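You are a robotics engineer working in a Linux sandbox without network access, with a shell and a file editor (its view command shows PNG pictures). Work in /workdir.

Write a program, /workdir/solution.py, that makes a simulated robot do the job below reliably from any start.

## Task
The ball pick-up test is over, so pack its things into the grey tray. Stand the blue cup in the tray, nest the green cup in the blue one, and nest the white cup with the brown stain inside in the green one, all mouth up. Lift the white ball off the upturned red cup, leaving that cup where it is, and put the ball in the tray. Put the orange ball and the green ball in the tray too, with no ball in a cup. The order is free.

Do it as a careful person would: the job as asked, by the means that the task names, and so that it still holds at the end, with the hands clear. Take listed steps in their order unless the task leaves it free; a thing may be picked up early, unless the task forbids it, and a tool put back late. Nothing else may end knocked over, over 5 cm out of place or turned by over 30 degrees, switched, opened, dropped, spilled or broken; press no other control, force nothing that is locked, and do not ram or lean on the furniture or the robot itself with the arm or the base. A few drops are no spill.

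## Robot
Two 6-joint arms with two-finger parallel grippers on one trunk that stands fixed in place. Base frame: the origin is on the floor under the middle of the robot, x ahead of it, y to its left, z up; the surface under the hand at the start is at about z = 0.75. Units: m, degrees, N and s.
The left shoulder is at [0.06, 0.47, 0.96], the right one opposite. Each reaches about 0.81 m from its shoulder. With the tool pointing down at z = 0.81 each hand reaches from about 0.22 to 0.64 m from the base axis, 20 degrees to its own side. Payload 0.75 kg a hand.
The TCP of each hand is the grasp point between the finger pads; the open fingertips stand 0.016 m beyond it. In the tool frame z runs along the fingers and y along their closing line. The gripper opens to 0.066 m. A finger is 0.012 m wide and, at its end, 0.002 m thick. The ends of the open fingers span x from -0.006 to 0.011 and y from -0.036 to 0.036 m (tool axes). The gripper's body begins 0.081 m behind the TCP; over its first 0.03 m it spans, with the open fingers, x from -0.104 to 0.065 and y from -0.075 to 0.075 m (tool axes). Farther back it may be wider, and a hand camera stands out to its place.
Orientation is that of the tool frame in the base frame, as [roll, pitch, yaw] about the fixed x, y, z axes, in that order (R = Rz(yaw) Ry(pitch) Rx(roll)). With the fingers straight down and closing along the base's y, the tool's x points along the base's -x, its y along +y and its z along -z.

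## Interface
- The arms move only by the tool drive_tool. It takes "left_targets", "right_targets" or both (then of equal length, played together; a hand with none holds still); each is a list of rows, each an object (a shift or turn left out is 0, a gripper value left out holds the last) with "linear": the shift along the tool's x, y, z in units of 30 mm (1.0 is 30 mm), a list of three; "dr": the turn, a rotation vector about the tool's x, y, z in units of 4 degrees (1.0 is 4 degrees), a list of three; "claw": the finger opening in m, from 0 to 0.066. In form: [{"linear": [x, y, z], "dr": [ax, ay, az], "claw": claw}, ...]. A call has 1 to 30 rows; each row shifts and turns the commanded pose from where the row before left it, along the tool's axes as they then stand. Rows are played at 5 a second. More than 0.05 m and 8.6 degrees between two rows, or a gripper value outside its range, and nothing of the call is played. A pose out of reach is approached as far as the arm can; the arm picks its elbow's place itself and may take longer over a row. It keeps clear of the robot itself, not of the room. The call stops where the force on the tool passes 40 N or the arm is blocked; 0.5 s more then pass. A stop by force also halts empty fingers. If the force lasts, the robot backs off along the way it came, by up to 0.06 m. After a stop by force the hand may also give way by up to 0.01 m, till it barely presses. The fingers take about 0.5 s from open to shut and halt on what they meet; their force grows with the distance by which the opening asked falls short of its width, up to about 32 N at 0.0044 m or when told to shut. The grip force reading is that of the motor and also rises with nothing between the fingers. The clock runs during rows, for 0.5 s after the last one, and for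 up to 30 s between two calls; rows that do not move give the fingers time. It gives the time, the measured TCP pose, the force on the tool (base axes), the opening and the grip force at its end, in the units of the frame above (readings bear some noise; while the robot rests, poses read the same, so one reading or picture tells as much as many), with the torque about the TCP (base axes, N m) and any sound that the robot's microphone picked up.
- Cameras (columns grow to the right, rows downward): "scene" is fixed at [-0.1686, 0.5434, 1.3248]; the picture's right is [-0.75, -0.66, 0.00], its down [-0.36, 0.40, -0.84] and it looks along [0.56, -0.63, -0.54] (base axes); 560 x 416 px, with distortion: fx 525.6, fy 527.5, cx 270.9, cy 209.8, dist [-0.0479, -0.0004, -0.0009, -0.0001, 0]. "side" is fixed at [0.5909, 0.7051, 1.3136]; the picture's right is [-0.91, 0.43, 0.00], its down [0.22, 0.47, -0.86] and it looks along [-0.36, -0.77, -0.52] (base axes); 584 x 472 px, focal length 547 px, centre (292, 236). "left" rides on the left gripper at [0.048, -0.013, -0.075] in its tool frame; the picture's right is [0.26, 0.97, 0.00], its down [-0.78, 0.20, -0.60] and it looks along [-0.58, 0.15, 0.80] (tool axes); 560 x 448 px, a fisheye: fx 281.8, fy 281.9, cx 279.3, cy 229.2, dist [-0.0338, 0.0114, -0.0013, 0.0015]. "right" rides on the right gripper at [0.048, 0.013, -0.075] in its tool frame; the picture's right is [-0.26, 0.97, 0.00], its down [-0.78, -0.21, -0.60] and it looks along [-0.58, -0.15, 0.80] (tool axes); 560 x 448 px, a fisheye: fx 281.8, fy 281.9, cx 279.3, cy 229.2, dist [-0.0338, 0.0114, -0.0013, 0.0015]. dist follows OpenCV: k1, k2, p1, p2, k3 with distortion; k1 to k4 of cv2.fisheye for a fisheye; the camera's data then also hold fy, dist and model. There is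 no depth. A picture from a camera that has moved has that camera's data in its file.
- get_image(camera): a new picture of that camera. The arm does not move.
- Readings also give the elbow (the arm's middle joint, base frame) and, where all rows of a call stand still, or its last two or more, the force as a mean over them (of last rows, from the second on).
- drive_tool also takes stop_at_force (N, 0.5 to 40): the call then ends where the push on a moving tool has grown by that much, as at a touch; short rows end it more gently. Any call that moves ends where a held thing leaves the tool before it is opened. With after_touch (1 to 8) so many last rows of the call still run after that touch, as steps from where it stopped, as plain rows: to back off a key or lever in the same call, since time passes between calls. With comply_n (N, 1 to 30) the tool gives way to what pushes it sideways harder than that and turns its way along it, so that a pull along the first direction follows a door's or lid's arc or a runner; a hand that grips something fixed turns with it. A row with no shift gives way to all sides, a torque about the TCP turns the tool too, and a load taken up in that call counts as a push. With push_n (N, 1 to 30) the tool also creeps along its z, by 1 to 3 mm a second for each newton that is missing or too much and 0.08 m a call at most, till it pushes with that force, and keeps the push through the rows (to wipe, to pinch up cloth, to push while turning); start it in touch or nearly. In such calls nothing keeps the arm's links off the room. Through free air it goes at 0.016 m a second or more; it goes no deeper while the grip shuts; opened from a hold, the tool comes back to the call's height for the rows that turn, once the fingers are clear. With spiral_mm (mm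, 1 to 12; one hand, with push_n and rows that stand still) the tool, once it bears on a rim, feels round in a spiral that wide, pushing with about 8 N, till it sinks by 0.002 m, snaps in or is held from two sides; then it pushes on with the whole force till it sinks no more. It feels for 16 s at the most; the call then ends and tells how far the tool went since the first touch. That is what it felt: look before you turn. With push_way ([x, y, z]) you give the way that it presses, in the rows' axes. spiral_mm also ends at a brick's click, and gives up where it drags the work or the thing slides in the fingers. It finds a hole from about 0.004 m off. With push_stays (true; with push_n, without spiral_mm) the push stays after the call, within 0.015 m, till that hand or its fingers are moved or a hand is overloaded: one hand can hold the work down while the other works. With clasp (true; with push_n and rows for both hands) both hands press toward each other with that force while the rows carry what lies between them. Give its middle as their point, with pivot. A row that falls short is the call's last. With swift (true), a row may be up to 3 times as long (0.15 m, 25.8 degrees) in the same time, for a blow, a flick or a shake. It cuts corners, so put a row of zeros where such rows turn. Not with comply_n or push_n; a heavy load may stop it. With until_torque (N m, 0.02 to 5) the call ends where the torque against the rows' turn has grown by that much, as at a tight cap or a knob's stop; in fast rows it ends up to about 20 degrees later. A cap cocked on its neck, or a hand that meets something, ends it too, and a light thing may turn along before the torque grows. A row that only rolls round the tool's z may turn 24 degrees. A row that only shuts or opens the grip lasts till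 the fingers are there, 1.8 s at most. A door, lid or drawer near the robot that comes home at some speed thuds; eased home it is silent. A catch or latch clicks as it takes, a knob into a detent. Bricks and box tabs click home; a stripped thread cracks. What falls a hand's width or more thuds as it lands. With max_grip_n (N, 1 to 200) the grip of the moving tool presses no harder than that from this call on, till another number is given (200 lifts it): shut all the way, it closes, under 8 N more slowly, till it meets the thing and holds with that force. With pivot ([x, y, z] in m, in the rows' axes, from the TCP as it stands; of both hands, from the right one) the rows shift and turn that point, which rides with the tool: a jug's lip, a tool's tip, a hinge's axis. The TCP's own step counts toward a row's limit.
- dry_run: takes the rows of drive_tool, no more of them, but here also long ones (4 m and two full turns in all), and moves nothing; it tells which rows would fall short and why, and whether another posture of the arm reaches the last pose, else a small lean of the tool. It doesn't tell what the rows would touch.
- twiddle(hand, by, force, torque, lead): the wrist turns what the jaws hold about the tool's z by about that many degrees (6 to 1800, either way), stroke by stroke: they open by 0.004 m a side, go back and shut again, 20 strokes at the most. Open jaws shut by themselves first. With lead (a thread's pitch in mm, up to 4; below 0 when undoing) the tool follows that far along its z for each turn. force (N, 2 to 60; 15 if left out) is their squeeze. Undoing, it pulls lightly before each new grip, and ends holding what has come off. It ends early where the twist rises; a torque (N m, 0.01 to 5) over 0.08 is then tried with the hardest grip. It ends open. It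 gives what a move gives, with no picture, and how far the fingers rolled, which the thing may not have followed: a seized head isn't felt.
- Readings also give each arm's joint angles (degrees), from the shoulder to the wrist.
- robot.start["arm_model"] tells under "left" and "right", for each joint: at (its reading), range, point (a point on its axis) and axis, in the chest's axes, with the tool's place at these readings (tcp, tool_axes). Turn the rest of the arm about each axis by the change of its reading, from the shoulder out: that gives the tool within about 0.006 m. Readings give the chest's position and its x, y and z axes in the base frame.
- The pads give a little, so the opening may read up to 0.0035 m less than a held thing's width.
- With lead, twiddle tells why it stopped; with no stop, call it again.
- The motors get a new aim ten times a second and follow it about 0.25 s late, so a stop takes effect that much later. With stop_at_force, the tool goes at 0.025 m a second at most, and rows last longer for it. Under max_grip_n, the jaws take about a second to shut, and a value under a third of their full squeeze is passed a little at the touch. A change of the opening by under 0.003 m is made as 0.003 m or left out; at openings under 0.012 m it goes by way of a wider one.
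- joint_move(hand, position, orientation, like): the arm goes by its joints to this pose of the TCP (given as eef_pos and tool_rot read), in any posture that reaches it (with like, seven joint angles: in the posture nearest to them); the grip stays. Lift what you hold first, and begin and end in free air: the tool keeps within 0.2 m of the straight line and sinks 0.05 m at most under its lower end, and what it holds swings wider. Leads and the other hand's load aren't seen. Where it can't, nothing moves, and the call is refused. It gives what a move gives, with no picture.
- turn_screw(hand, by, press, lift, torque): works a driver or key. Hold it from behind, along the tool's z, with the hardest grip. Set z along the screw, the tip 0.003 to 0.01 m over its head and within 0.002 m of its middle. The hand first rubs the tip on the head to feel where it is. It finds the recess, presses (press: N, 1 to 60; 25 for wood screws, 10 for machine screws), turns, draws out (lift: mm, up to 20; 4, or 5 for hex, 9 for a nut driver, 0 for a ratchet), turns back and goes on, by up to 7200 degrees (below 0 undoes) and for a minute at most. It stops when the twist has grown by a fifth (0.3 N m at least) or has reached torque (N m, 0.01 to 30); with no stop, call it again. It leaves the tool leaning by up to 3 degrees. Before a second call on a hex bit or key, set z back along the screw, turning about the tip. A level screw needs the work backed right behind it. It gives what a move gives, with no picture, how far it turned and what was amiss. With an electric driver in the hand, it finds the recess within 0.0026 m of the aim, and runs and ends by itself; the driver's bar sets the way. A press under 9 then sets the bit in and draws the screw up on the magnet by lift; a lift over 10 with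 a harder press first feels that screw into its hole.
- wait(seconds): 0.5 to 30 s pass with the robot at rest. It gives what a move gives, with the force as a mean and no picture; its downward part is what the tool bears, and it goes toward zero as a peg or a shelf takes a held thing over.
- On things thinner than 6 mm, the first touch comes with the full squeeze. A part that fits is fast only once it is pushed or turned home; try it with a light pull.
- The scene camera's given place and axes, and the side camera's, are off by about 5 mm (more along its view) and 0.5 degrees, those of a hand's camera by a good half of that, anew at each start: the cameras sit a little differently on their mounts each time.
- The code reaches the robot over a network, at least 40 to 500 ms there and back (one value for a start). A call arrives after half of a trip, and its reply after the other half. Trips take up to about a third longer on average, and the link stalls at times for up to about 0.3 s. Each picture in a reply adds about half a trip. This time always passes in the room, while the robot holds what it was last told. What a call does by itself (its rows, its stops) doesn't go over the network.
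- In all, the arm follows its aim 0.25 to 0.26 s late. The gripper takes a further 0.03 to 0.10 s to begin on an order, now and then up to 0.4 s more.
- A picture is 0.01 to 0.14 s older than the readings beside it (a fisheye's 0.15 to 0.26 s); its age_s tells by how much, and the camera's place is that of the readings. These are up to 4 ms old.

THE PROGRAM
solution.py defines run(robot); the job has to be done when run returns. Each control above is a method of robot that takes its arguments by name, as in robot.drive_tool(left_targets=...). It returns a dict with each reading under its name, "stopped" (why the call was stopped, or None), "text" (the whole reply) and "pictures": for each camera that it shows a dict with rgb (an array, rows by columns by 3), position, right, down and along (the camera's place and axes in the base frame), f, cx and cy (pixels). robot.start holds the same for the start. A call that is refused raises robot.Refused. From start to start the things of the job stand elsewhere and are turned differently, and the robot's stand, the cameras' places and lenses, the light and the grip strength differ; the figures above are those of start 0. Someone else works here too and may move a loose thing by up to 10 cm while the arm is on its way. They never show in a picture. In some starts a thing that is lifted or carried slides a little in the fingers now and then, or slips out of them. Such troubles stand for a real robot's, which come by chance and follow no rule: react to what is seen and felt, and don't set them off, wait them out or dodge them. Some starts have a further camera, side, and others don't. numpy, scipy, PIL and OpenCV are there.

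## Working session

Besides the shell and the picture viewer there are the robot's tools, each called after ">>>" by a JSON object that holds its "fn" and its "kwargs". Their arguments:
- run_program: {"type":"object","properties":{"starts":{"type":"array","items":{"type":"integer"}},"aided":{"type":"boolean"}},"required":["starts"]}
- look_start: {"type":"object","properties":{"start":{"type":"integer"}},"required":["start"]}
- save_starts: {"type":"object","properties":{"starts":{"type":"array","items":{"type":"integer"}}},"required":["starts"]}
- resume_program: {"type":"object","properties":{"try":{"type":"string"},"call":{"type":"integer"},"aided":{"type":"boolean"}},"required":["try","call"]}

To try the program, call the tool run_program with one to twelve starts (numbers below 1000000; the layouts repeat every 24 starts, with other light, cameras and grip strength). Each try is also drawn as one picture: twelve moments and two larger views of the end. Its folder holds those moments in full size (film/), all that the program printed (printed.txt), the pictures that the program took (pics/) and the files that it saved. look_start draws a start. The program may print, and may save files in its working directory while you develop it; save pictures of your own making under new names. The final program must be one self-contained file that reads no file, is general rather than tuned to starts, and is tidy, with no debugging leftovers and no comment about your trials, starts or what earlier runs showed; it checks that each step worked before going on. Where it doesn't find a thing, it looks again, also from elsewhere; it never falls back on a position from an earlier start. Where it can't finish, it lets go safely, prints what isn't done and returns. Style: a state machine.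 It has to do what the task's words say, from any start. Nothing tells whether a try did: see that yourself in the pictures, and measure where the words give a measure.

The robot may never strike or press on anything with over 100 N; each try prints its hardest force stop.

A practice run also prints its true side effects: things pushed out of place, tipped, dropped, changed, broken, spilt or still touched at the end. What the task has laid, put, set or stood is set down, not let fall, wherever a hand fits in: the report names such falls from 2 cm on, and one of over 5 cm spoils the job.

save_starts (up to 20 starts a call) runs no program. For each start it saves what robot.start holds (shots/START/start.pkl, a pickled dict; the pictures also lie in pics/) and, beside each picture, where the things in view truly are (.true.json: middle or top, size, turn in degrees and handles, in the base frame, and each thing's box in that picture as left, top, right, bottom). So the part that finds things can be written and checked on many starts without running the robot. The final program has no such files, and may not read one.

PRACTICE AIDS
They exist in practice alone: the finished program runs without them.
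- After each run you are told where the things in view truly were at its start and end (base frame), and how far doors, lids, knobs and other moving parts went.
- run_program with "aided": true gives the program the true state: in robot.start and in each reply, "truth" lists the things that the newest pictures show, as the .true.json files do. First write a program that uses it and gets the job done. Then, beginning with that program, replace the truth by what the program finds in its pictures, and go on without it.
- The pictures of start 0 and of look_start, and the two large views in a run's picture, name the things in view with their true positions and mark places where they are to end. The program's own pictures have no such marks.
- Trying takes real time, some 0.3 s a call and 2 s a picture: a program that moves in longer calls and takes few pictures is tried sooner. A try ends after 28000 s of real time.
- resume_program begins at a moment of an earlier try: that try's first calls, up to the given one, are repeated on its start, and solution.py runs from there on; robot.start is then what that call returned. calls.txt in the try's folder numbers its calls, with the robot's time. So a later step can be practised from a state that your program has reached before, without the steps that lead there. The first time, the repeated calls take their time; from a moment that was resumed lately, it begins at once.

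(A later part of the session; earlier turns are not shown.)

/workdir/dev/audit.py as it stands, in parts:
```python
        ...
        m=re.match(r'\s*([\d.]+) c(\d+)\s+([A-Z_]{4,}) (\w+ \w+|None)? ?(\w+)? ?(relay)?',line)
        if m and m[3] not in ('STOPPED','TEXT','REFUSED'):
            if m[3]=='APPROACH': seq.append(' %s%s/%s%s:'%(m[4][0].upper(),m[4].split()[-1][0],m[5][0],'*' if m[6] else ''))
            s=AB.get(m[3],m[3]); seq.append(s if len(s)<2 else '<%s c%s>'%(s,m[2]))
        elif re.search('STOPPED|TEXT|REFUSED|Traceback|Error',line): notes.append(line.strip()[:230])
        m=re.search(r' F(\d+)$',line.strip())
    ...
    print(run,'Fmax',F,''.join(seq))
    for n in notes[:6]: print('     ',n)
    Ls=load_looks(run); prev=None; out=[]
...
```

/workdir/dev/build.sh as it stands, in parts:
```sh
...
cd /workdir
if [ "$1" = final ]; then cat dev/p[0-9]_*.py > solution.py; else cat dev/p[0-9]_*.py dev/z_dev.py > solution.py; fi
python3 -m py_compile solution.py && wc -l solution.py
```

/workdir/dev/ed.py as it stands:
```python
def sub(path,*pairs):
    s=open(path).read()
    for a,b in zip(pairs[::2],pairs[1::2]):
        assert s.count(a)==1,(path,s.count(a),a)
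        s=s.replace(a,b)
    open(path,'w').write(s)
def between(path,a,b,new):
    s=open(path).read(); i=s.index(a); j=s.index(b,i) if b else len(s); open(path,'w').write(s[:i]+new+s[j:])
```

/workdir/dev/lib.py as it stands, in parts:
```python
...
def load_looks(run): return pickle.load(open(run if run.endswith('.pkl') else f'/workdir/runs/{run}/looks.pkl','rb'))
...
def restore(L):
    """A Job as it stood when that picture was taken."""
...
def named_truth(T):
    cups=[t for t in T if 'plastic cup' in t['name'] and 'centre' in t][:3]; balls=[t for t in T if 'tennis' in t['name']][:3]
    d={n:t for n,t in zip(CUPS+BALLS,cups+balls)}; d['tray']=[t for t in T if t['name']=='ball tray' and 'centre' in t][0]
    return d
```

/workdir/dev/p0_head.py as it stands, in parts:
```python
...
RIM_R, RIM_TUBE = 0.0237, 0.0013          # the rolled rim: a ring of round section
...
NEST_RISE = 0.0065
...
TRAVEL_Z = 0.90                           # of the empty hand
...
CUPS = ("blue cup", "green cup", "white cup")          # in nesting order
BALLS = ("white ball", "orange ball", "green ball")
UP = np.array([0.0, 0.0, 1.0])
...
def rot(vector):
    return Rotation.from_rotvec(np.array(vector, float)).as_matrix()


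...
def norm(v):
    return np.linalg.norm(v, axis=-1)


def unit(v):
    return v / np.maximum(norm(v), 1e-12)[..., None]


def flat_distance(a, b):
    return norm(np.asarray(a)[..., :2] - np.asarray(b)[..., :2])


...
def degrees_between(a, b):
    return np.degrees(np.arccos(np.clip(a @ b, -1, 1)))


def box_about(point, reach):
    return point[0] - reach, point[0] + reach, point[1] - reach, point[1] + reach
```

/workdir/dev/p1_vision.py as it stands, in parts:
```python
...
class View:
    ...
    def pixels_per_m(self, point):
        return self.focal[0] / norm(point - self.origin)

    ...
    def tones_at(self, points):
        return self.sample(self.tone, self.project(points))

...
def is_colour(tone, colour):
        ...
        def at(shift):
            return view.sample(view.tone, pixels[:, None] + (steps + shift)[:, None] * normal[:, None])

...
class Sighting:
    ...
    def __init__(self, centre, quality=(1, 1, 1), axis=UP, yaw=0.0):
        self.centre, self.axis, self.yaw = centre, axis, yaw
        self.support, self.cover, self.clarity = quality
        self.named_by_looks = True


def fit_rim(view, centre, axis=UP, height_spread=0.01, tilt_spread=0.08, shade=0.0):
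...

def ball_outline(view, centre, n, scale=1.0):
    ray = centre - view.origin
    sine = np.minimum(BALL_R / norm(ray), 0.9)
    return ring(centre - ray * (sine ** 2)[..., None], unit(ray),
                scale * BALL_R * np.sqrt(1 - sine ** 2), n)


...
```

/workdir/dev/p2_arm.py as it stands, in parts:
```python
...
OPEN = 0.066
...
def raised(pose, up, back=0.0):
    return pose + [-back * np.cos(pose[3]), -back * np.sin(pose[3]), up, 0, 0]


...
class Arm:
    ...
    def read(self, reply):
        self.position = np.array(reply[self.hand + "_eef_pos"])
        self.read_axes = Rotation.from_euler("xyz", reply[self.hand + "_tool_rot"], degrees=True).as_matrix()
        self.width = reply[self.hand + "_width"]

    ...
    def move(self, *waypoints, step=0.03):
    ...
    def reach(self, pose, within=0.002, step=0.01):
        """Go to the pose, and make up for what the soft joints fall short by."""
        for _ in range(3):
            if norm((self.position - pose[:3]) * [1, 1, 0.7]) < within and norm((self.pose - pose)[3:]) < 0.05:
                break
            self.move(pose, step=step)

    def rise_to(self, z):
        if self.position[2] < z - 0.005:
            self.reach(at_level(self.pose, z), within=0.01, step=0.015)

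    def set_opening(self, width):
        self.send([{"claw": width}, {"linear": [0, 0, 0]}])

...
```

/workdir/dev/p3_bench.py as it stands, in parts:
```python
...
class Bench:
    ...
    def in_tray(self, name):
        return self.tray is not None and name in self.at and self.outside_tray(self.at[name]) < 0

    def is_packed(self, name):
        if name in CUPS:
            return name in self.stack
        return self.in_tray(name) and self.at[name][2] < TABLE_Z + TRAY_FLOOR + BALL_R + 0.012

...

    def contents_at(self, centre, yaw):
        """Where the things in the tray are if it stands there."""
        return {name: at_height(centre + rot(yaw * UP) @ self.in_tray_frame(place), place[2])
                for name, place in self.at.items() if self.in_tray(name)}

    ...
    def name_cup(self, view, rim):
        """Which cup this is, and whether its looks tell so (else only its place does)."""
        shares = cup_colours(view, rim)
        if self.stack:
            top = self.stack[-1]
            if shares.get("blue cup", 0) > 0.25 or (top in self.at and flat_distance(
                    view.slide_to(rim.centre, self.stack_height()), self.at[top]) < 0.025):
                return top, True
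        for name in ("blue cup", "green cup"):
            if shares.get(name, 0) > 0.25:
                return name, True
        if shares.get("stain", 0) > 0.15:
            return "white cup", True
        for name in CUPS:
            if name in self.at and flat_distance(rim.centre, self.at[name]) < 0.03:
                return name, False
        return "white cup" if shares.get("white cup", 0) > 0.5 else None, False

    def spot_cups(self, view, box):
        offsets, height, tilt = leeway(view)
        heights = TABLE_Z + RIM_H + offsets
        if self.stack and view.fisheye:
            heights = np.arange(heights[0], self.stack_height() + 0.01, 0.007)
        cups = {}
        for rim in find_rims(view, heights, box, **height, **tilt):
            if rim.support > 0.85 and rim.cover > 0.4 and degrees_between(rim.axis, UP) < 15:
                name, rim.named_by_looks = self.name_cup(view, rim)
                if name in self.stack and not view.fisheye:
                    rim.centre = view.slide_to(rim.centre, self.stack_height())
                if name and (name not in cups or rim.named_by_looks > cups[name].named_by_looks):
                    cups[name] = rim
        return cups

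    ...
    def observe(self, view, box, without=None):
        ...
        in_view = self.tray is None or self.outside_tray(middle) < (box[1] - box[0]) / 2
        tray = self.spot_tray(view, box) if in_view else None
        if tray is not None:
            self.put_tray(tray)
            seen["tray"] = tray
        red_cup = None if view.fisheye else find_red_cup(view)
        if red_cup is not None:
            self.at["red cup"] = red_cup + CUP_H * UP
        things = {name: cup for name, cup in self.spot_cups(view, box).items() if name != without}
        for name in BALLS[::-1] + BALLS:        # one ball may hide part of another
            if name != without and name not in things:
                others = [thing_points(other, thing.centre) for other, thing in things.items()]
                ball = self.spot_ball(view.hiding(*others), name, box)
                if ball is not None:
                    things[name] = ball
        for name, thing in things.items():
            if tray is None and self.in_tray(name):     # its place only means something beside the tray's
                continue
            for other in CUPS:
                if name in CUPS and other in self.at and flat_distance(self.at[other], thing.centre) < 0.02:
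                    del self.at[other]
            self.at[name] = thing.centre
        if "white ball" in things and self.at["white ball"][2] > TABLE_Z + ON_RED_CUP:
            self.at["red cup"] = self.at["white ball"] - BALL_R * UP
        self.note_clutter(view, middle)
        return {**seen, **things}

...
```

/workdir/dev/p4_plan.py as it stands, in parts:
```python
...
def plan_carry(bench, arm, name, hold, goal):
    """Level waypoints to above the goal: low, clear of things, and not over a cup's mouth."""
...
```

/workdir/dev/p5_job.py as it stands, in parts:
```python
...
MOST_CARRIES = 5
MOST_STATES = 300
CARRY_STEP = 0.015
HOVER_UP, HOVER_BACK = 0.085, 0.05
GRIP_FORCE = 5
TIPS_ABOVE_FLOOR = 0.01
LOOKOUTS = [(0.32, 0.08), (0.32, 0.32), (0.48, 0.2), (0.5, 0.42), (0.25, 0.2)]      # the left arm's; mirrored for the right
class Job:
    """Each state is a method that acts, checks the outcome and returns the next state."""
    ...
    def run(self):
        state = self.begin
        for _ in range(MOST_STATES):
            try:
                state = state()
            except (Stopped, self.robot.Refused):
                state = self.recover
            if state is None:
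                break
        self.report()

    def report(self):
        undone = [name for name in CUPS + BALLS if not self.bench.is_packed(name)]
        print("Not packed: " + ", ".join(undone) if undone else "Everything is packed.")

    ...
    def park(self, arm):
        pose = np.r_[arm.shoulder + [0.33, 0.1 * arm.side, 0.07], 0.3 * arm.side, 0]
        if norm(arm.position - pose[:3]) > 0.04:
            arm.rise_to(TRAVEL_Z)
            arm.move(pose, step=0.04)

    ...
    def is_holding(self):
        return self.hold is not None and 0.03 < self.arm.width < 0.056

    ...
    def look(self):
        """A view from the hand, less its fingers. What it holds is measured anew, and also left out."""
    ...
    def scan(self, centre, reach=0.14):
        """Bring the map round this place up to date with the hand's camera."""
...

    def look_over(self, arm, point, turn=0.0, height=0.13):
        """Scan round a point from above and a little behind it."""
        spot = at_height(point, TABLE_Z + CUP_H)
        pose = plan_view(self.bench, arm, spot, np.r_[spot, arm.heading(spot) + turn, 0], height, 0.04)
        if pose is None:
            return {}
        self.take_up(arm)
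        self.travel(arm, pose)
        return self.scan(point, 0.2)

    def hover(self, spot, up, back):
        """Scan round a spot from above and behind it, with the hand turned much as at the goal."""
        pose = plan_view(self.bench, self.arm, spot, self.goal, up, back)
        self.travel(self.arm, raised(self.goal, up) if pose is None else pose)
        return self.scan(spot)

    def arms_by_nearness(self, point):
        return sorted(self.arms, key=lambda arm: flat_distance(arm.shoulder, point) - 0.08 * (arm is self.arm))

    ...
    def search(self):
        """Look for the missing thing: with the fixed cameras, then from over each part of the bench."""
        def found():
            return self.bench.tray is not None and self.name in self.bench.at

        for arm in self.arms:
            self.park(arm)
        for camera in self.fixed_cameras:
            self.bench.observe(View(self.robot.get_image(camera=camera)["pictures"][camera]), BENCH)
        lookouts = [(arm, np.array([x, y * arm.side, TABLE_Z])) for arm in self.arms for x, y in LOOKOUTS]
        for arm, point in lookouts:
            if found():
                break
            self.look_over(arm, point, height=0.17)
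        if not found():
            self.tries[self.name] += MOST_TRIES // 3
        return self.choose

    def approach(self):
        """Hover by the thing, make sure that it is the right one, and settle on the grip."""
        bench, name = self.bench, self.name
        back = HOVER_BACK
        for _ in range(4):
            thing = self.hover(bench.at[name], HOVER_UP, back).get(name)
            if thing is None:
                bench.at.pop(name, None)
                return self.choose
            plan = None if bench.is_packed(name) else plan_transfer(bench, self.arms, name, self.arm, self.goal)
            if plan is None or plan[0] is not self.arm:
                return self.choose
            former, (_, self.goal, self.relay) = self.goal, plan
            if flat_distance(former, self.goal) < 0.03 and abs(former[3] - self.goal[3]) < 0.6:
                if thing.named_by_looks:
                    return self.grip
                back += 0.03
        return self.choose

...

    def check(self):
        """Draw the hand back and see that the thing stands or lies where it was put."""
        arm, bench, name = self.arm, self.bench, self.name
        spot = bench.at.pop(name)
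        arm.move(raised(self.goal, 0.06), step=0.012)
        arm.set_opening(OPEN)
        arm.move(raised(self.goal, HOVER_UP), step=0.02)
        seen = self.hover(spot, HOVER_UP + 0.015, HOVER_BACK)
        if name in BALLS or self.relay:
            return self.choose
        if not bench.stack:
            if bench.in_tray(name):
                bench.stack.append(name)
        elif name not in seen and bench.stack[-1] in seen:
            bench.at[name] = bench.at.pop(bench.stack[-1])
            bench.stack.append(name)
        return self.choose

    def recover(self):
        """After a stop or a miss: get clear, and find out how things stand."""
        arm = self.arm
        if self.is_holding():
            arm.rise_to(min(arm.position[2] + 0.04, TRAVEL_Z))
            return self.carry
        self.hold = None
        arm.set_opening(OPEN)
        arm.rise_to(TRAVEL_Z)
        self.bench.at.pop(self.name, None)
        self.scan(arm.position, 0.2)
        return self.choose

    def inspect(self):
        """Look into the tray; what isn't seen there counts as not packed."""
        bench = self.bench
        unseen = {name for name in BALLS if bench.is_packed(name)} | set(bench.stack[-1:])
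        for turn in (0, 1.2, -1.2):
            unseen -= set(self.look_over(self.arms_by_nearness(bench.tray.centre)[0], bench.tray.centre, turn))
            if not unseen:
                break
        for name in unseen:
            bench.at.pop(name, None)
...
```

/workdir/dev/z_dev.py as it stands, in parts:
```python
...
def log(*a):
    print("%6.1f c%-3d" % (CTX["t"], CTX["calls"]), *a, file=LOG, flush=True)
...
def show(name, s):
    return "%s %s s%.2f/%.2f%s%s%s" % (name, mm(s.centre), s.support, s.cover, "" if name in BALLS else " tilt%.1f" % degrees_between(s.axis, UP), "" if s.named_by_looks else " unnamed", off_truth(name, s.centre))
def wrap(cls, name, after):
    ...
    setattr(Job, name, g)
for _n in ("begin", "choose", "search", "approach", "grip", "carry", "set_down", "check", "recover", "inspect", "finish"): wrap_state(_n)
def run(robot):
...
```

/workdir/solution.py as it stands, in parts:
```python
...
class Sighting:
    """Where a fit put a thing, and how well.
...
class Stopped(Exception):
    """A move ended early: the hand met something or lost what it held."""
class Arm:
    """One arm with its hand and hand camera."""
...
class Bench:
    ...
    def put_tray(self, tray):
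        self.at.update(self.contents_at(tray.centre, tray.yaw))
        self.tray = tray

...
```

View /workdir/view/see.png

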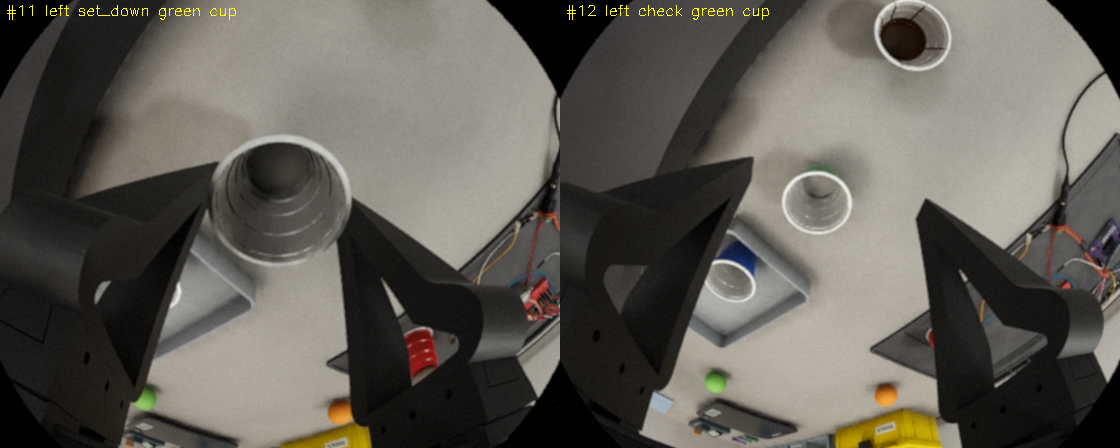

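```bash
cd /workdir && export OMP_NUM_THREADS=1 && cat > /tmp/t.py <<'EOF'
exec(open('/workdir/dev/lib.py').read())
import os
for d in sorted(glob.glob('runs/00[789]*')):
    st,_=pickle.load(open(d+'/drives.pkl','rb')); Ls=[L for L in load_looks(os.path.basename(d)) if L['truth']]
    def key(T):
        c=collections.Counter(); out={}
        for t in T:
            if 'centre' in t: c[t['name']]+=1; out[(t['name'],c[t['name']])]=np.array(t['centre'])
        return out,c
    a,ca=key(st['truth']); msg=[]
    b,cb=key(Ls[0]['truth'])
    for k in a:
        if k in b and ca[k[0]]==cb[k[0]] and norm(a[k]-b[k])>.003: msg.append(('first',k,(b[k]-a[k]).round(3)))
    for L in Ls:
        b,cb=key(L['truth'])
        for k in a:
            if k in b and ca[k[0]]==cb[k[0]]==1 and norm(a[k]-b[k])>.01 and 'cup' not in k[0] and not any(m[1]==k for m in msg): msg.append(('later',k,(b[k]-a[k]).round(3)))
    print(os.path.basename(d),len(a),msg)
EOF
python3 /tmp/t.py
```

```text
007_start0 15 []
007_start1 15 []
007_start2 15 []
007_start3 15 []
008_start12 15 []
008_start17 15 []
008_start18 13 []
008_start23 15 []
008_start4 15 []
008_start6 15 []
008_start8 15 []
008_start9 15 []
009_start1011 15 []
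009_start1013 15 []
009_start1015 15 []
009_start1018 15 []
009_start1019 15 []
009_start1021 15 []
```

```bash
cd /workdir && export OMP_NUM_THREADS=1 && cat > dev/t_count.py <<'EOF'
exec(open('/workdir/dev/lib.py').read())
import multiprocessing as mp, os
def depth_of_blue(view, rim):
    near = unit((view.origin - rim.centre) * [1, 1, 0])
    spokes = rot(np.radians(np.arange(-30, 31, 10))[:, None] * UP) @ near
    edge = rim.centre + RIM_R * spokes
    ray = unit(view.origin - edge[3])
    outward = unit(near - ray * (near @ ray))
    depths = np.arange(0, 0.022, 0.0005)
    tones = view.tones_at(edge + RIM_TUBE * outward - depths[:, None, None] * UP)
    known=np.isfinite(tones[...,0]).all(0)
    share = is_colour(tones[:,known], 'blue cup').mean(1) if known.sum()>=3 else np.zeros(len(depths))
    d = depths[np.argmax(share > 0.5)] if share.max() > 0.5 else np.nan
    return d, degrees_between(ray, UP), NEST_RISE * (near @ ray) * view.pixels_per_m(rim.centre)
def one(run):
    out=[]
    for i,L in enumerate(load_looks(run)):
        if L['camera'] not in ('left','right') or not L['truth'] or L['state'] in('grip','set_down') or not L['bench']['stack']: continue
        j,pic=restore(L); v=j.look(); T=named_truth(L['truth'])
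        b=np.array(T['blue cup']['centre']); n=sum(flat_distance(b,T[c]['centre'])<.005 and T[c]['centre'][2]<.795 for c in CUPS)-1
        top=j.bench.stack[-1]
        if top not in j.bench.at: continue
        cups=j.bench.spot_cups(v,box_about(j.bench.at[top],.04))
        if top in cups:
            out.append((run,i,L['state'],n,*depth_of_blue(v,cups[top]),cups[top].cover))
    return out
if __name__=='__main__':
    runs=[os.path.basename(d) for a in sys.argv[1:] for d in sorted(glob.glob('/workdir/runs/'+a)) if os.path.exists(d+'/looks.pkl')]
    with mp.Pool(2) as p: R=sum(p.map(one,runs,1),[])
    pickle.dump(R,open('/tmp/C.pkl','wb'))
    A=np.array([r[3:] for r in R]); e=(A[:,1]-A[:,0]*NEST_RISE)*1000
    for lo,hi in ((0,2),(2,3),(3,3.5),(3.5,4),(4,5),(5,6),(6,99)):
        for n in range(3):
            m=(A[:,3]>=lo)&(A[:,3]<hi)&(A[:,0]==n)
            if m.any(): print('px',lo,hi,'n',n,'count',m.sum(),'nan',np.isnan(e[m]).sum(),'err mm',np.sort(e[m&np.isfinite(e)]).round(1)[[0,1,-2,-1]] if (m&np.isfinite(e)).sum()>3 else e[m].round(1),'angle',A[m,2].min().round(),A[m,2].max().round())
EOF
time python3 dev/t_count.py '00[789]*'
```

```text
px 0 2 n 0 count 3 nan 3 err mm [nan nan nan] angle 1.0 9.0
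px 0 2 n 1 count 7 nan 7 err mm [nan nan nan nan nan nan nan] angle 7.0 9.0
px 0 2 n 2 count 5 nan 5 err mm [nan nan nan nan nan] angle 1.0 9.0
px 2 3 n 0 count 8 nan 8 err mm [nan nan nan nan nan nan nan nan] angle 9.0 14.0
px 2 3 n 1 count 10 nan 10 err mm [nan nan nan nan nan nan nan nan nan nan] angle 9.0 13.0
px 2 3 n 2 count 8 nan 7 err mm [ 5. nan nan nan nan nan nan nan] angle 11.0 24.0
px 3 3.5 n 0 count 1 nan 1 err mm [nan] angle 16.0 16.0
px 3 3.5 n 1 count 11 nan 2 err mm [2.  2.  4.  4.5] angle 20.0 73.0
px 3 3.5 n 2 count 22 nan 8 err mm [1.5 2.  6.  7.5] angle 12.0 61.0
px 3.5 4 n 0 count 4 nan 3 err mm [nan  1. nan nan] angle 16.0 65.0
px 3.5 4 n 1 count 8 nan 0 err mm [0.  1.5 2.5 2.5] angle 23.0 72.0
px 3.5 4 n 2 count 19 nan 3 err mm [1.  1.5 3.5 4. ] angle 14.0 74.0
px 4 5 n 0 count 5 nan 0 err mm [0.5 1.  1.  1. ] angle 61.0 67.0
px 4 5 n 1 count 8 nan 0 err mm [0.  0.5 1.5 1.5] angle 28.0 65.0
px 4 5 n 2 count 11 nan 0 err mm [2.  2.  3.5 4. ] angle 25.0 72.0
px 5 6 n 0 count 4 nan 0 err mm [1.  1.5 1.5 1.5] angle 25.0 56.0
px 5 6 n 1 count 7 nan 0 err mm [0.5 0.5 1.5 1.5] angle 37.0 54.0
px 5 6 n 2 count 20 nan 1 err mm [-13.    0.5   3.    3.5] angle 24.0 75.0
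px 6 99 n 1 count 4 nan 0 err mm [1. 1. 1. 1.] angle 28.0 48.0
px 6 99 n 2 count 49 nan 4 err mm [0.  0.5 2.5 2.5] angle 33.0 62.0
real	0m29.856s
user	0m55.293s
sys	0m1.295s
```

```bash
cd /workdir && export OMP_NUM_THREADS=1 && python3 - <<'EOF'
import pickle,numpy as np
R=pickle.load(open('/tmp/C.pkl','rb'))
for r in R:
    e=(r[4]-r[3]*.0065)*1000
    if r[6]>4 and not (-.5<e<3): print(r[:4],round(e,1),round(r[5]),round(r[6],1),round(r[7],2))
EOF
cat dev/crops.py
```

```text
('007_start1', 45, 'check', 2) 3.5 29 5.7 0.74
('007_start2', 43, 'inspect', 2) 4.0 41 4.7 0.47
('008_start17', 45, 'check', 2) 3.5 72 4.2 0.86
('008_start18', 30, 'approach', 2) 3.0 28 5.8 0.61
('008_start23', 43, 'carry', 2) nan 36 7.1 0.44
('008_start6', 18, 'approach', 2) nan 34 5.6 0.43
('008_start6', 36, 'inspect', 2) 3.0 33 4.2 1.0
('008_start8', 53, 'inspect', 2) 3.0 33 4.2 1.0
('009_start1011', 35, 'approach', 2) -13.0 52 5.8 0.46
('009_start1013', 27, 'carry', 2) nan 61 8.3 0.49
('009_start1013', 33, 'carry', 2) nan 53 9.2 0.54
('009_start1018', 27, 'carry', 2) nan 53 8.2 0.74
"""crops.py run:index:thing ... -> enlarged crops about the thing, rgb and tint."""
exec(open('/workdir/dev/lib.py').read())
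imgs=[]; cache={}
for a in sys.argv[1:]:
    run,i,n=a.split(':'); n=n.replace('_',' '); cache.setdefault(run,load_looks(run)); L=cache[run][int(i)]; j,pic=restore(L); v=j.look()
    c=np.array(named_truth(L['truth'])[n]['centre']); p=v.project(c); r=int(v.pixels_per_m(c)*(.12 if n=='tray' else .055))
    def crop(im): return cv2.resize(cv2.getRectSubPix(im,(2*r,2*r),(float(p[0]),float(p[1]))),(280,280),interpolation=cv2.INTER_CUBIC)
    t=np.clip(np.nan_to_num(tray_tint(v.tone))*500+128,0,255).astype(np.uint8)
    im=np.vstack([crop(pic['rgb']),crop(np.dstack([t]*3))]); cv2.putText(im,a[3:],(3,12),0,.4,(255,255,0),1); imgs.append(im)
sheet(imgs,min(6,len(imgs)),'/workdir/view/see.png')
```

```bash
cd /workdir && export OMP_NUM_THREADS=1 && python3 dev/crops.py 009_start1011:35:white_cup 008_start6:18:white_cup 009_start1018:27:white_cup 007_start2:43:white_cup 007_start1:45:white_cup
```

```text
(no output)
```

View /workdir/view/see.png

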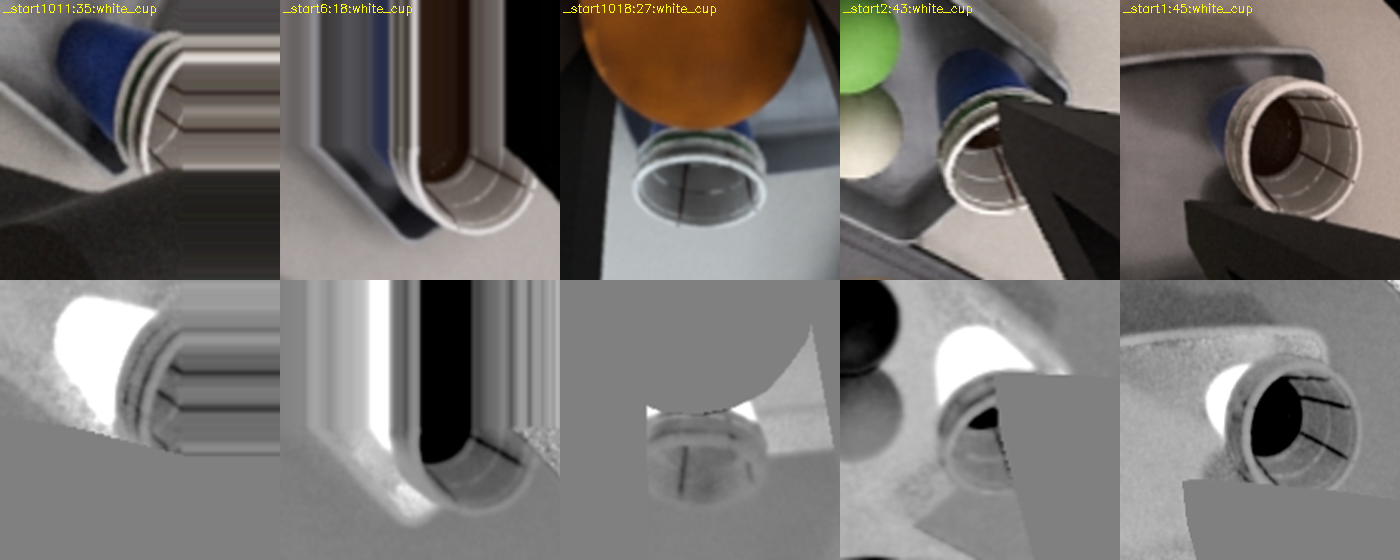

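```bash
cd /workdir && export OMP_NUM_THREADS=1 && cat > /tmp/t.py <<'EOF'
exec(open('/workdir/dev/lib.py').read())
R=[]
for d in sorted(glob.glob('runs/00[789]*')+glob.glob('runs/010*')):
    st,D=pickle.load(open(d+'/drives.pkl','rb'))
    for k,(kw,rep) in enumerate(D):
        h='left' if 'left_targets' in kw else 'right'
        F=np.array(rep[h+'_ft_force']); R.append((norm(F),d[5:],k,h,F,np.array(rep[h+'_joint angles']).round(),np.array(rep[h+'_eef_pos'])))
R.sort(key=lambda r:-r[0])
print(len(R),[sum(r[0]>t for r in R) for t in (20,25,28,30,32,34)])
for r in R[:14]: print('%.0f'%r[0],*r[1:])
EOF
python3 /tmp/t.py
```

```text
2804 [np.int64(412), np.int64(161), np.int64(76), np.int64(37), np.int64(10), np.int64(2)]
36 009_start1011 89 left [ 13.2 -32.9  -2.4] [ 66.  53.   0.  48. -17.  65.  56.] [ 0.35 -0.08  0.85]
34 010_start1029 77 right [17.1 28.5 -8.3] [58. 59.  0. 50.  0. 45. -0.] [0.4  0.09 0.78]
34 008_start17 70 right [31.4  8.5 -9.4] [ 17.  60.   0.  54.  37.  49. -74.] [ 0.64 -0.2   0.77]
33 007_start3 24 left [ 19.  -26.9  -1.9] [56. 47.  0. 56. -0. 60.  0.] [ 0.4  -0.04  0.86]
33 007_start0 55 left [-16.9  28.2  -0.8] [59. 54.  0. 46.  0. 80. 45.] [ 0.35 -0.02  0.83]
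33 009_start1011 9 left [-17.3  27.4  -3.2] [57. 51.  0. 48. -0. 66.  0.] [ 0.4  -0.04  0.86]
33 009_start1011 88 left [-11.5  30.4  -0.1] [ 67.  54.   0.  46. -20.  71.  71.] [ 0.36 -0.06  0.84]
32 009_start1011 93 left [ 12.3 -29.6  -4.4] [ 66.  55.   0.  52. -17.  59.  57.] [ 0.35 -0.07  0.81]
32 009_start1021 103 right [-12.6 -29.7  -0.4] [ 66.  55.   0.  47.   3.  76. -17.] [0.29 0.07 0.83]
32 008_start4 12 left [ 12.8 -29.1  -4.4] [67. 52.  0. 51. -0. 68.  0.] [ 0.29 -0.08  0.84]
32 008_start23 100 right [26.4 17.2 -5.1] [33. 52.  0. 55.  0. 53. -0.] [ 0.59 -0.13  0.82]
32 008_start6 25 left [ 17.5 -26.5  -1.6] [55. 47.  0. 56.  0. 72.  0.] [0.39 0.   0.86]
32 007_start2 99 right [-19.8 -24.8   0.3] [ 51.  55.   0.  44.   7.  60. -19.] [0.45 0.05 0.85]
32 010_start1029 76 right [15.7 26.1 -8.4] [58. 60.  0. 50.  0. 46. -0.] [0.4  0.09 0.78]
```

```bash
cd /workdir && export OMP_NUM_THREADS=1 && cat > /tmp/e.py <<'EOF'
exec(open('dev/ed.py').read())
sub('dev/p1_vision.py','''def ball_outline(view''','''def count_nested(view, rim):
    """How many cups stand one in another, the blue one included; None if the view doesn't tell.

    The more there are, the farther under the top rim the blue wall begins.
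    """
    near = unit((view.origin - rim.centre) * [1, 1, 0])
    edge = rim.centre + RIM_R * rot(np.radians(np.arange(-30, 31, 10))[:, None] * UP) @ near
    ray = unit(view.origin - edge.mean(0))
    if rim.cover < 0.7 or ray @ near < 0.42 or NEST_RISE * (ray @ near) * view.pixels_per_m(rim.centre) < 4:
        return None
    depths = np.arange(0, 3 * NEST_RISE - 0.001, 0.0005)
    tones = view.tones_at(edge + RIM_TUBE * unit(near - ray * (ray @ near)) - depths[:, None, None] * UP)
    blue = is_colour(tones, "blue cup").mean(1) > 0.5
    if not blue.any() or np.isnan(tones[:np.argmax(blue) + 1]).mean() > 0.2:
        return None
    return 1 + int((depths[np.argmax(blue)] + 0.001) / NEST_RISE)


def ball_outline(view''')
sub('dev/p3_bench.py','''            return name in self.stack
''','''            return name in self.stack and self.in_tray(self.stack[-1])
''','''    def contents_at(''','''    def put_stack(self, count, place):
        """Enter that the first so many cups stand nested at this place."""
        for name in CUPS[:max(count, len(self.stack))]:
            self.at.pop(name, None)
        self.stack = list(CUPS[:count])
        if count:
            self.at[self.stack[-1]] = place

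    def forget(self, name):
        """Enter that a thing is not where it was thought to be."""
        if name in self.stack[-1:]:
            self.put_stack(len(self.stack) - 1, self.at[name])
        self.at.pop(name, None)

    def contents_at(''',
'''        return "white cup" if shares.get("white cup", 0) > 0.5 else None, False
''','''        is_white = shares.get("white cup", 0) > 0.5 and ("white cup" not in self.at or rim.cover > 0.9)
        return "white cup" if is_white else None, False
''',
'''    def spot_cups(self, view, box):''','''    def spot_cups(self, view, box, without):''',
'''                name, rim.named_by_looks = self.name_cup(view, rim)
''','''                rim.nested = count_nested(view, rim) if without not in CUPS else None
                if rim.nested and rim.nested != max(len(self.stack), 1):
                    self.put_stack(rim.nested, rim.centre)
                name, rim.named_by_looks = self.name_cup(view, rim)
''',
'''                if name and (name not in cups''','''                if name not in (None, without) and (name not in cups''',
'''        things = {name: cup for name, cup in self.spot_cups(view, box).items() if name != without}
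''','''        things = self.spot_cups(view, box, without)
''',
'''                if name in CUPS and other in self.at and flat_distance(self.at[other], thing.centre) < 0.02:
                    del self.at[other]
            self.at[name] = thing.centre
''','''                if name in CUPS and other not in self.stack and other in self.at and flat_distance(
                        self.at[other], thing.centre) < 0.02:
                    del self.at[other]
            self.at[name] = thing.centre
        if len(self.stack) == 1 and not self.in_tray(CUPS[0]):
            self.stack = []
''')
sub('dev/p1_vision.py','''        self.named_by_looks = True
''','''        self.named_by_looks = True
        self.nested = None
''')
between('dev/p5_job.py','    def check(self):',None,'''    def check(self):
        """Draw the hand back and see that the thing stands or lies where it was put."""
        arm, bench, name = self.arm, self.bench, self.name
        spot, back = bench.at[name], HOVER_BACK
        arm.move(raised(self.goal, 0.06), step=0.012)
        arm.set_opening(OPEN)
        arm.move(raised(self.goal, HOVER_UP), step=0.02)
        if name in CUPS and not self.relay:
            back = COUNTING_BACK if bench.stack else back
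            bench.put_stack(len(bench.stack) + 1, spot)
        if name not in self.hover(spot, HOVER_UP + 0.01, back):
            bench.forget(name)
        return self.choose

    def recover(self):
        """After a stop or a miss: get clear, and find out how things stand."""
        arm = self.arm
        if self.is_holding():
            arm.rise_to(min(arm.position[2] + 0.04, TRAVEL_Z))
            return self.carry
        self.hold = None
        arm.set_opening(OPEN)
        arm.rise_to(TRAVEL_Z)
        self.bench.forget(self.name)
        self.scan(arm.position, 0.2)
        return self.choose

    def inspect(self):
        """Look into the tray; what isn't seen there counts as not packed."""
        bench = self.bench
        seen, counted = set(), not bench.stack
        for turn, back in ((0, 0.05), (1.2, COUNTING_BACK), (-1.2, COUNTING_BACK)):
            things = self.look_over(self.arms_by_nearness(bench.tray.centre)[0], bench.tray.centre, turn, back=back)
            seen |= set(things)
            counted = counted or any(thing.nested for thing in things.values())
            unseen = {name for name in BALLS + tuple(bench.stack[-1:]) if bench.is_packed(name)} - seen
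            if counted and not unseen:
                break
        for name in unseen:
            bench.forget(name)
        self.inspected = True
        return self.choose

    def put_back(self):
        """Giving up: take what is still held back to where it came from."""
        if self.is_holding():
            self.arm.move(*plan_carry(self.bench, self.arm, self.name, self.hold.centre, self.taken_at))
            self.arm.reach(self.taken_at)
        return self.finish

    def finish(self):
        """Leave both hands open and clear of everything."""
        if self.arm.width < OPEN - 0.003:
            self.arm.set_opening(OPEN)
        for arm in self.arms:
            self.park(arm)


def run(robot):
    Job(robot).run()
''')
sub('dev/p5_job.py','''        state = self.begin
        for _ in range(MOST_STATES):
            try:
                state = state()
            except (Stopped, self.robot.Refused):
                state = self.recover
            if state is None:
                break
        self.report()
''','''        state, after_stops = self.begin, iter([self.recover] * MOST_STOPS + [self.put_back, self.finish])
        while state is not None:
            try:
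                state = state()
            except (Stopped, self.robot.Refused):
                state = next(after_stops, None)
        self.report()
''','MOST_STATES = 300','MOST_STOPS = 15','HOVER_UP, HOVER_BACK = 0.085, 0.05\n','HOVER_UP, HOVER_BACK = 0.085, 0.05\nCOUNTING_BACK = 0.09        # from this far back, the camera sees the wall of the nested cups\n',
'0.03 < self.arm.width','0.02 < self.arm.width',
'turn=0.0, height=0.13):','turn=0.0, height=0.13, back=0.04):','0], height, 0.04)','0], height, back)',
'''                bench.at.pop(name, None)
                return self.choose''','''                bench.forget(name)
                return self.choose''',
'''        for arm, point in lookouts:
            if found():''','''        if not found() and self.bench.stack:        # it may have dropped into the other cups
            stack = self.bench.at[self.bench.stack[-1]]
            self.look_over(self.arms_by_nearness(stack)[0], stack, height=HOVER_UP + 0.02, back=COUNTING_BACK)
        for arm, point in lookouts:
            if found():''')
sub('dev/t_count.py',"box_about(j.bench.at[top],.04))","box_about(j.bench.at[top],.04),None)")
sub('dev/z_dev.py','"inspect", "finish")','"inspect", "put_back", "finish")','''else " unnamed", off''','''else " unnamed", " n%d" % s.nested * 1 + "" if False else "", off''' ) if False else None
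sub('dev/z_dev.py','"inspect", "finish")','"inspect", "put_back", "finish")','''"" if s.named_by_looks else " unnamed", off''','''("" if s.named_by_looks else " unnamed") + (" n%d" % s.nested if s.nested else ""), off''')
EOF
python3 /tmp/e.py && grep -n "carries" dev/p5_job.py
```

```text
30:        self.carries = 0
225:        self.taken_at, self.carries = self.goal, 0
239:        self.carries += 1
240:        if self.carries > MOST_CARRIES:
275:                if tray is None and self.carries == 1:
```

```bash
cd /workdir && export OMP_NUM_THREADS=1 && cat > dev/z_fault.py <<'EOF'

# ======================= development fault injection (not part of the final program)
PENDING = []; ARMED = []
_send = Arm.send
def send(self, rows, **options):
    if ARMED and len(rows) > 2 and "claw" not in rows[0]:
        k = int(ARMED.pop() * (len(rows) - 2)); log("FAULT slip at row", k, "of", len(rows))
        _send(self, rows[:k] + [dict(rows[k], claw=0.066), rows[k + 1]])
        _send(self, [{"linear": [0, 0, 0]}] * 3 + [{"claw": 0.0}])
        self.aim_axes, self.ways = self.read_axes, np.zeros(4)
        raise Stopped("slip")
    return _send(self, rows, **options)
Arm.send = send
def inject(state):
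    f = getattr(Job, state)
    def g(self):
        for fault in PENDING:
            if fault[0] == self.name and fault[1] == state:
                PENDING.remove(fault); b = self.bench
                if fault[2] == "slip": ARMED.append(fault[3])
                elif fault[2] == "shift":
                    log("FAULT shift", fault); b.at[self.name] = b.at[self.name] + np.r_[fault[3], 0]; self.goal = self.goal + np.r_[fault[3], 0, 0, 0]
                elif fault[2] == "tray":
                    log("FAULT tray", fault); b.put_tray(Sighting(b.tray.centre + np.r_[fault[3][:2], 0], yaw=b.tray.yaw + fault[3][2]))
                elif fault[2] == "end": return None
                break
        return f(self)
    g.__name__ = state
    setattr(Job, state, g)
for _n in ("approach", "grip", "carry", "set_down"): inject(_n)
_run = run
def run(robot):
    tray = [t["centre"] for t in robot.start["truth"] if t["name"] == "ball tray" and "centre" in t][0]
    key = min(FAULTS, key=lambda k: flat_distance(k, tray))
    PENDING.extend(FAULTS[key]); log("faults", PENDING)
    if ("no side",  None) in [p[:2] for p in PENDING]:
        robot.start["pictures"].pop("side")
    _run(robot)
EOF
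cat > dev/faults.py <<'EOF'
"""python3 dev/faults.py '{layout: [(thing, state, kind, value), ...]}' -> builds solution.py with fault injection."""
import sys,glob,json
spec=eval(sys.argv[1]); table={}
for lay,f in spec.items():
    for p in glob.glob(f'/workdir/shots/{lay%24}/pics/*.true.json'):
        c=[t['centre'] for t in json.load(open(p))['things'] if t['name']=='ball tray' and 'centre' in t]
        if c: table[tuple(c[0][:2])]=f
src=''.join(open(f).read() for f in sorted(glob.glob('/workdir/dev/p[0-9]_*.py'))+['/workdir/dev/z_dev.py','/workdir/dev/z_fault.py'])
open('/workdir/solution.py','w').write(src+'FAULTS = %r\n'%table); compile(src,'s','exec'); print(table)
EOF
sed -i "s/'STOPPED','TEXT','REFUSED')/'STOPPED','TEXT','REFUSED','FAULT')/; s/STOPPED|TEXT|REFUSED|Traceback/STOPPED|TEXT|REFUSED|FAULT|Traceback/; s/notes\[:6\]/notes[:10]/" dev/audit.py
python3 dev/faults.py '{0:[("blue cup","carry","slip",.3),("green cup","carry","slip",.6),("white cup","set_down","slip",.9),("orange ball","carry","slip",.4)],
5:[("blue cup","carry","slip",.95),("green cup","set_down","slip",.9),("white cup","carry","slip",.5),("white ball","carry","slip",.5)],
7:[("no side",None),("blue cup","approach","shift",(.06,.07)),("blue cup","carry","tray",(-.03,.09,.4)),("green cup","grip","shift",(.05,-.05)),("green cup","carry","tray",(.05,-.07,-.3)),("white cup","set_down","tray",(.04,.04,0)),("white ball","approach","shift",(-.06,.07)),("white ball","carry","tray",(0,.1,0)),("orange ball","approach","shift",(-.1,0)),("green ball","grip","shift",(0,.1)),("green ball","set_down","tray",(.07,-.07,0))],
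11:[("blue cup","carry","slip",.7),("green cup","carry","slip",.85),("green ball","carry","slip",.2),("white ball","carry","slip",.1)]}'
```

```text
{(0.336, -0.028): [('blue cup', 'carry', 'slip', 0.3), ('green cup', 'carry', 'slip', 0.6), ('white cup', 'set_down', 'slip', 0.9), ('orange ball', 'carry', 'slip', 0.4)], (0.382, 0.042): [('blue cup', 'carry', 'slip', 0.95), ('green cup', 'set_down', 'slip', 0.9), ('white cup', 'carry', 'slip', 0.5), ('white ball', 'carry', 'slip', 0.5)], (0.366, -0.033): [('no side', None), ('blue cup', 'approach', 'shift', (0.06, 0.07)), ('blue cup', 'carry', 'tray', (-0.03, 0.09, 0.4)), ('green cup', 'grip', 'shift', (0.05, -0.05)), ('green cup', 'carry', 'tray', (0.05, -0.07, -0.3)), ('white cup', 'set_down', 'tray', (0.04, 0.04, 0)), ('white ball', 'approach', 'shift', (-0.06, 0.07)), ('white ball', 'carry', 'tray', (0, 0.1, 0)), ('orange ball', 'approach', 'shift', (-0.1, 0)), ('green ball', 'grip', 'shift', (0, 0.1)), ('green ball', 'set_down', 'tray', (0.07, -0.07, 0))], (0.366, 0.001): [('blue cup', 'carry', 'slip', 0.7), ('green cup', 'carry', 'slip', 0.85), ('green ball', 'carry', 'slip', 0.2), ('white ball', 'carry', 'slip', 0.1)]}
```

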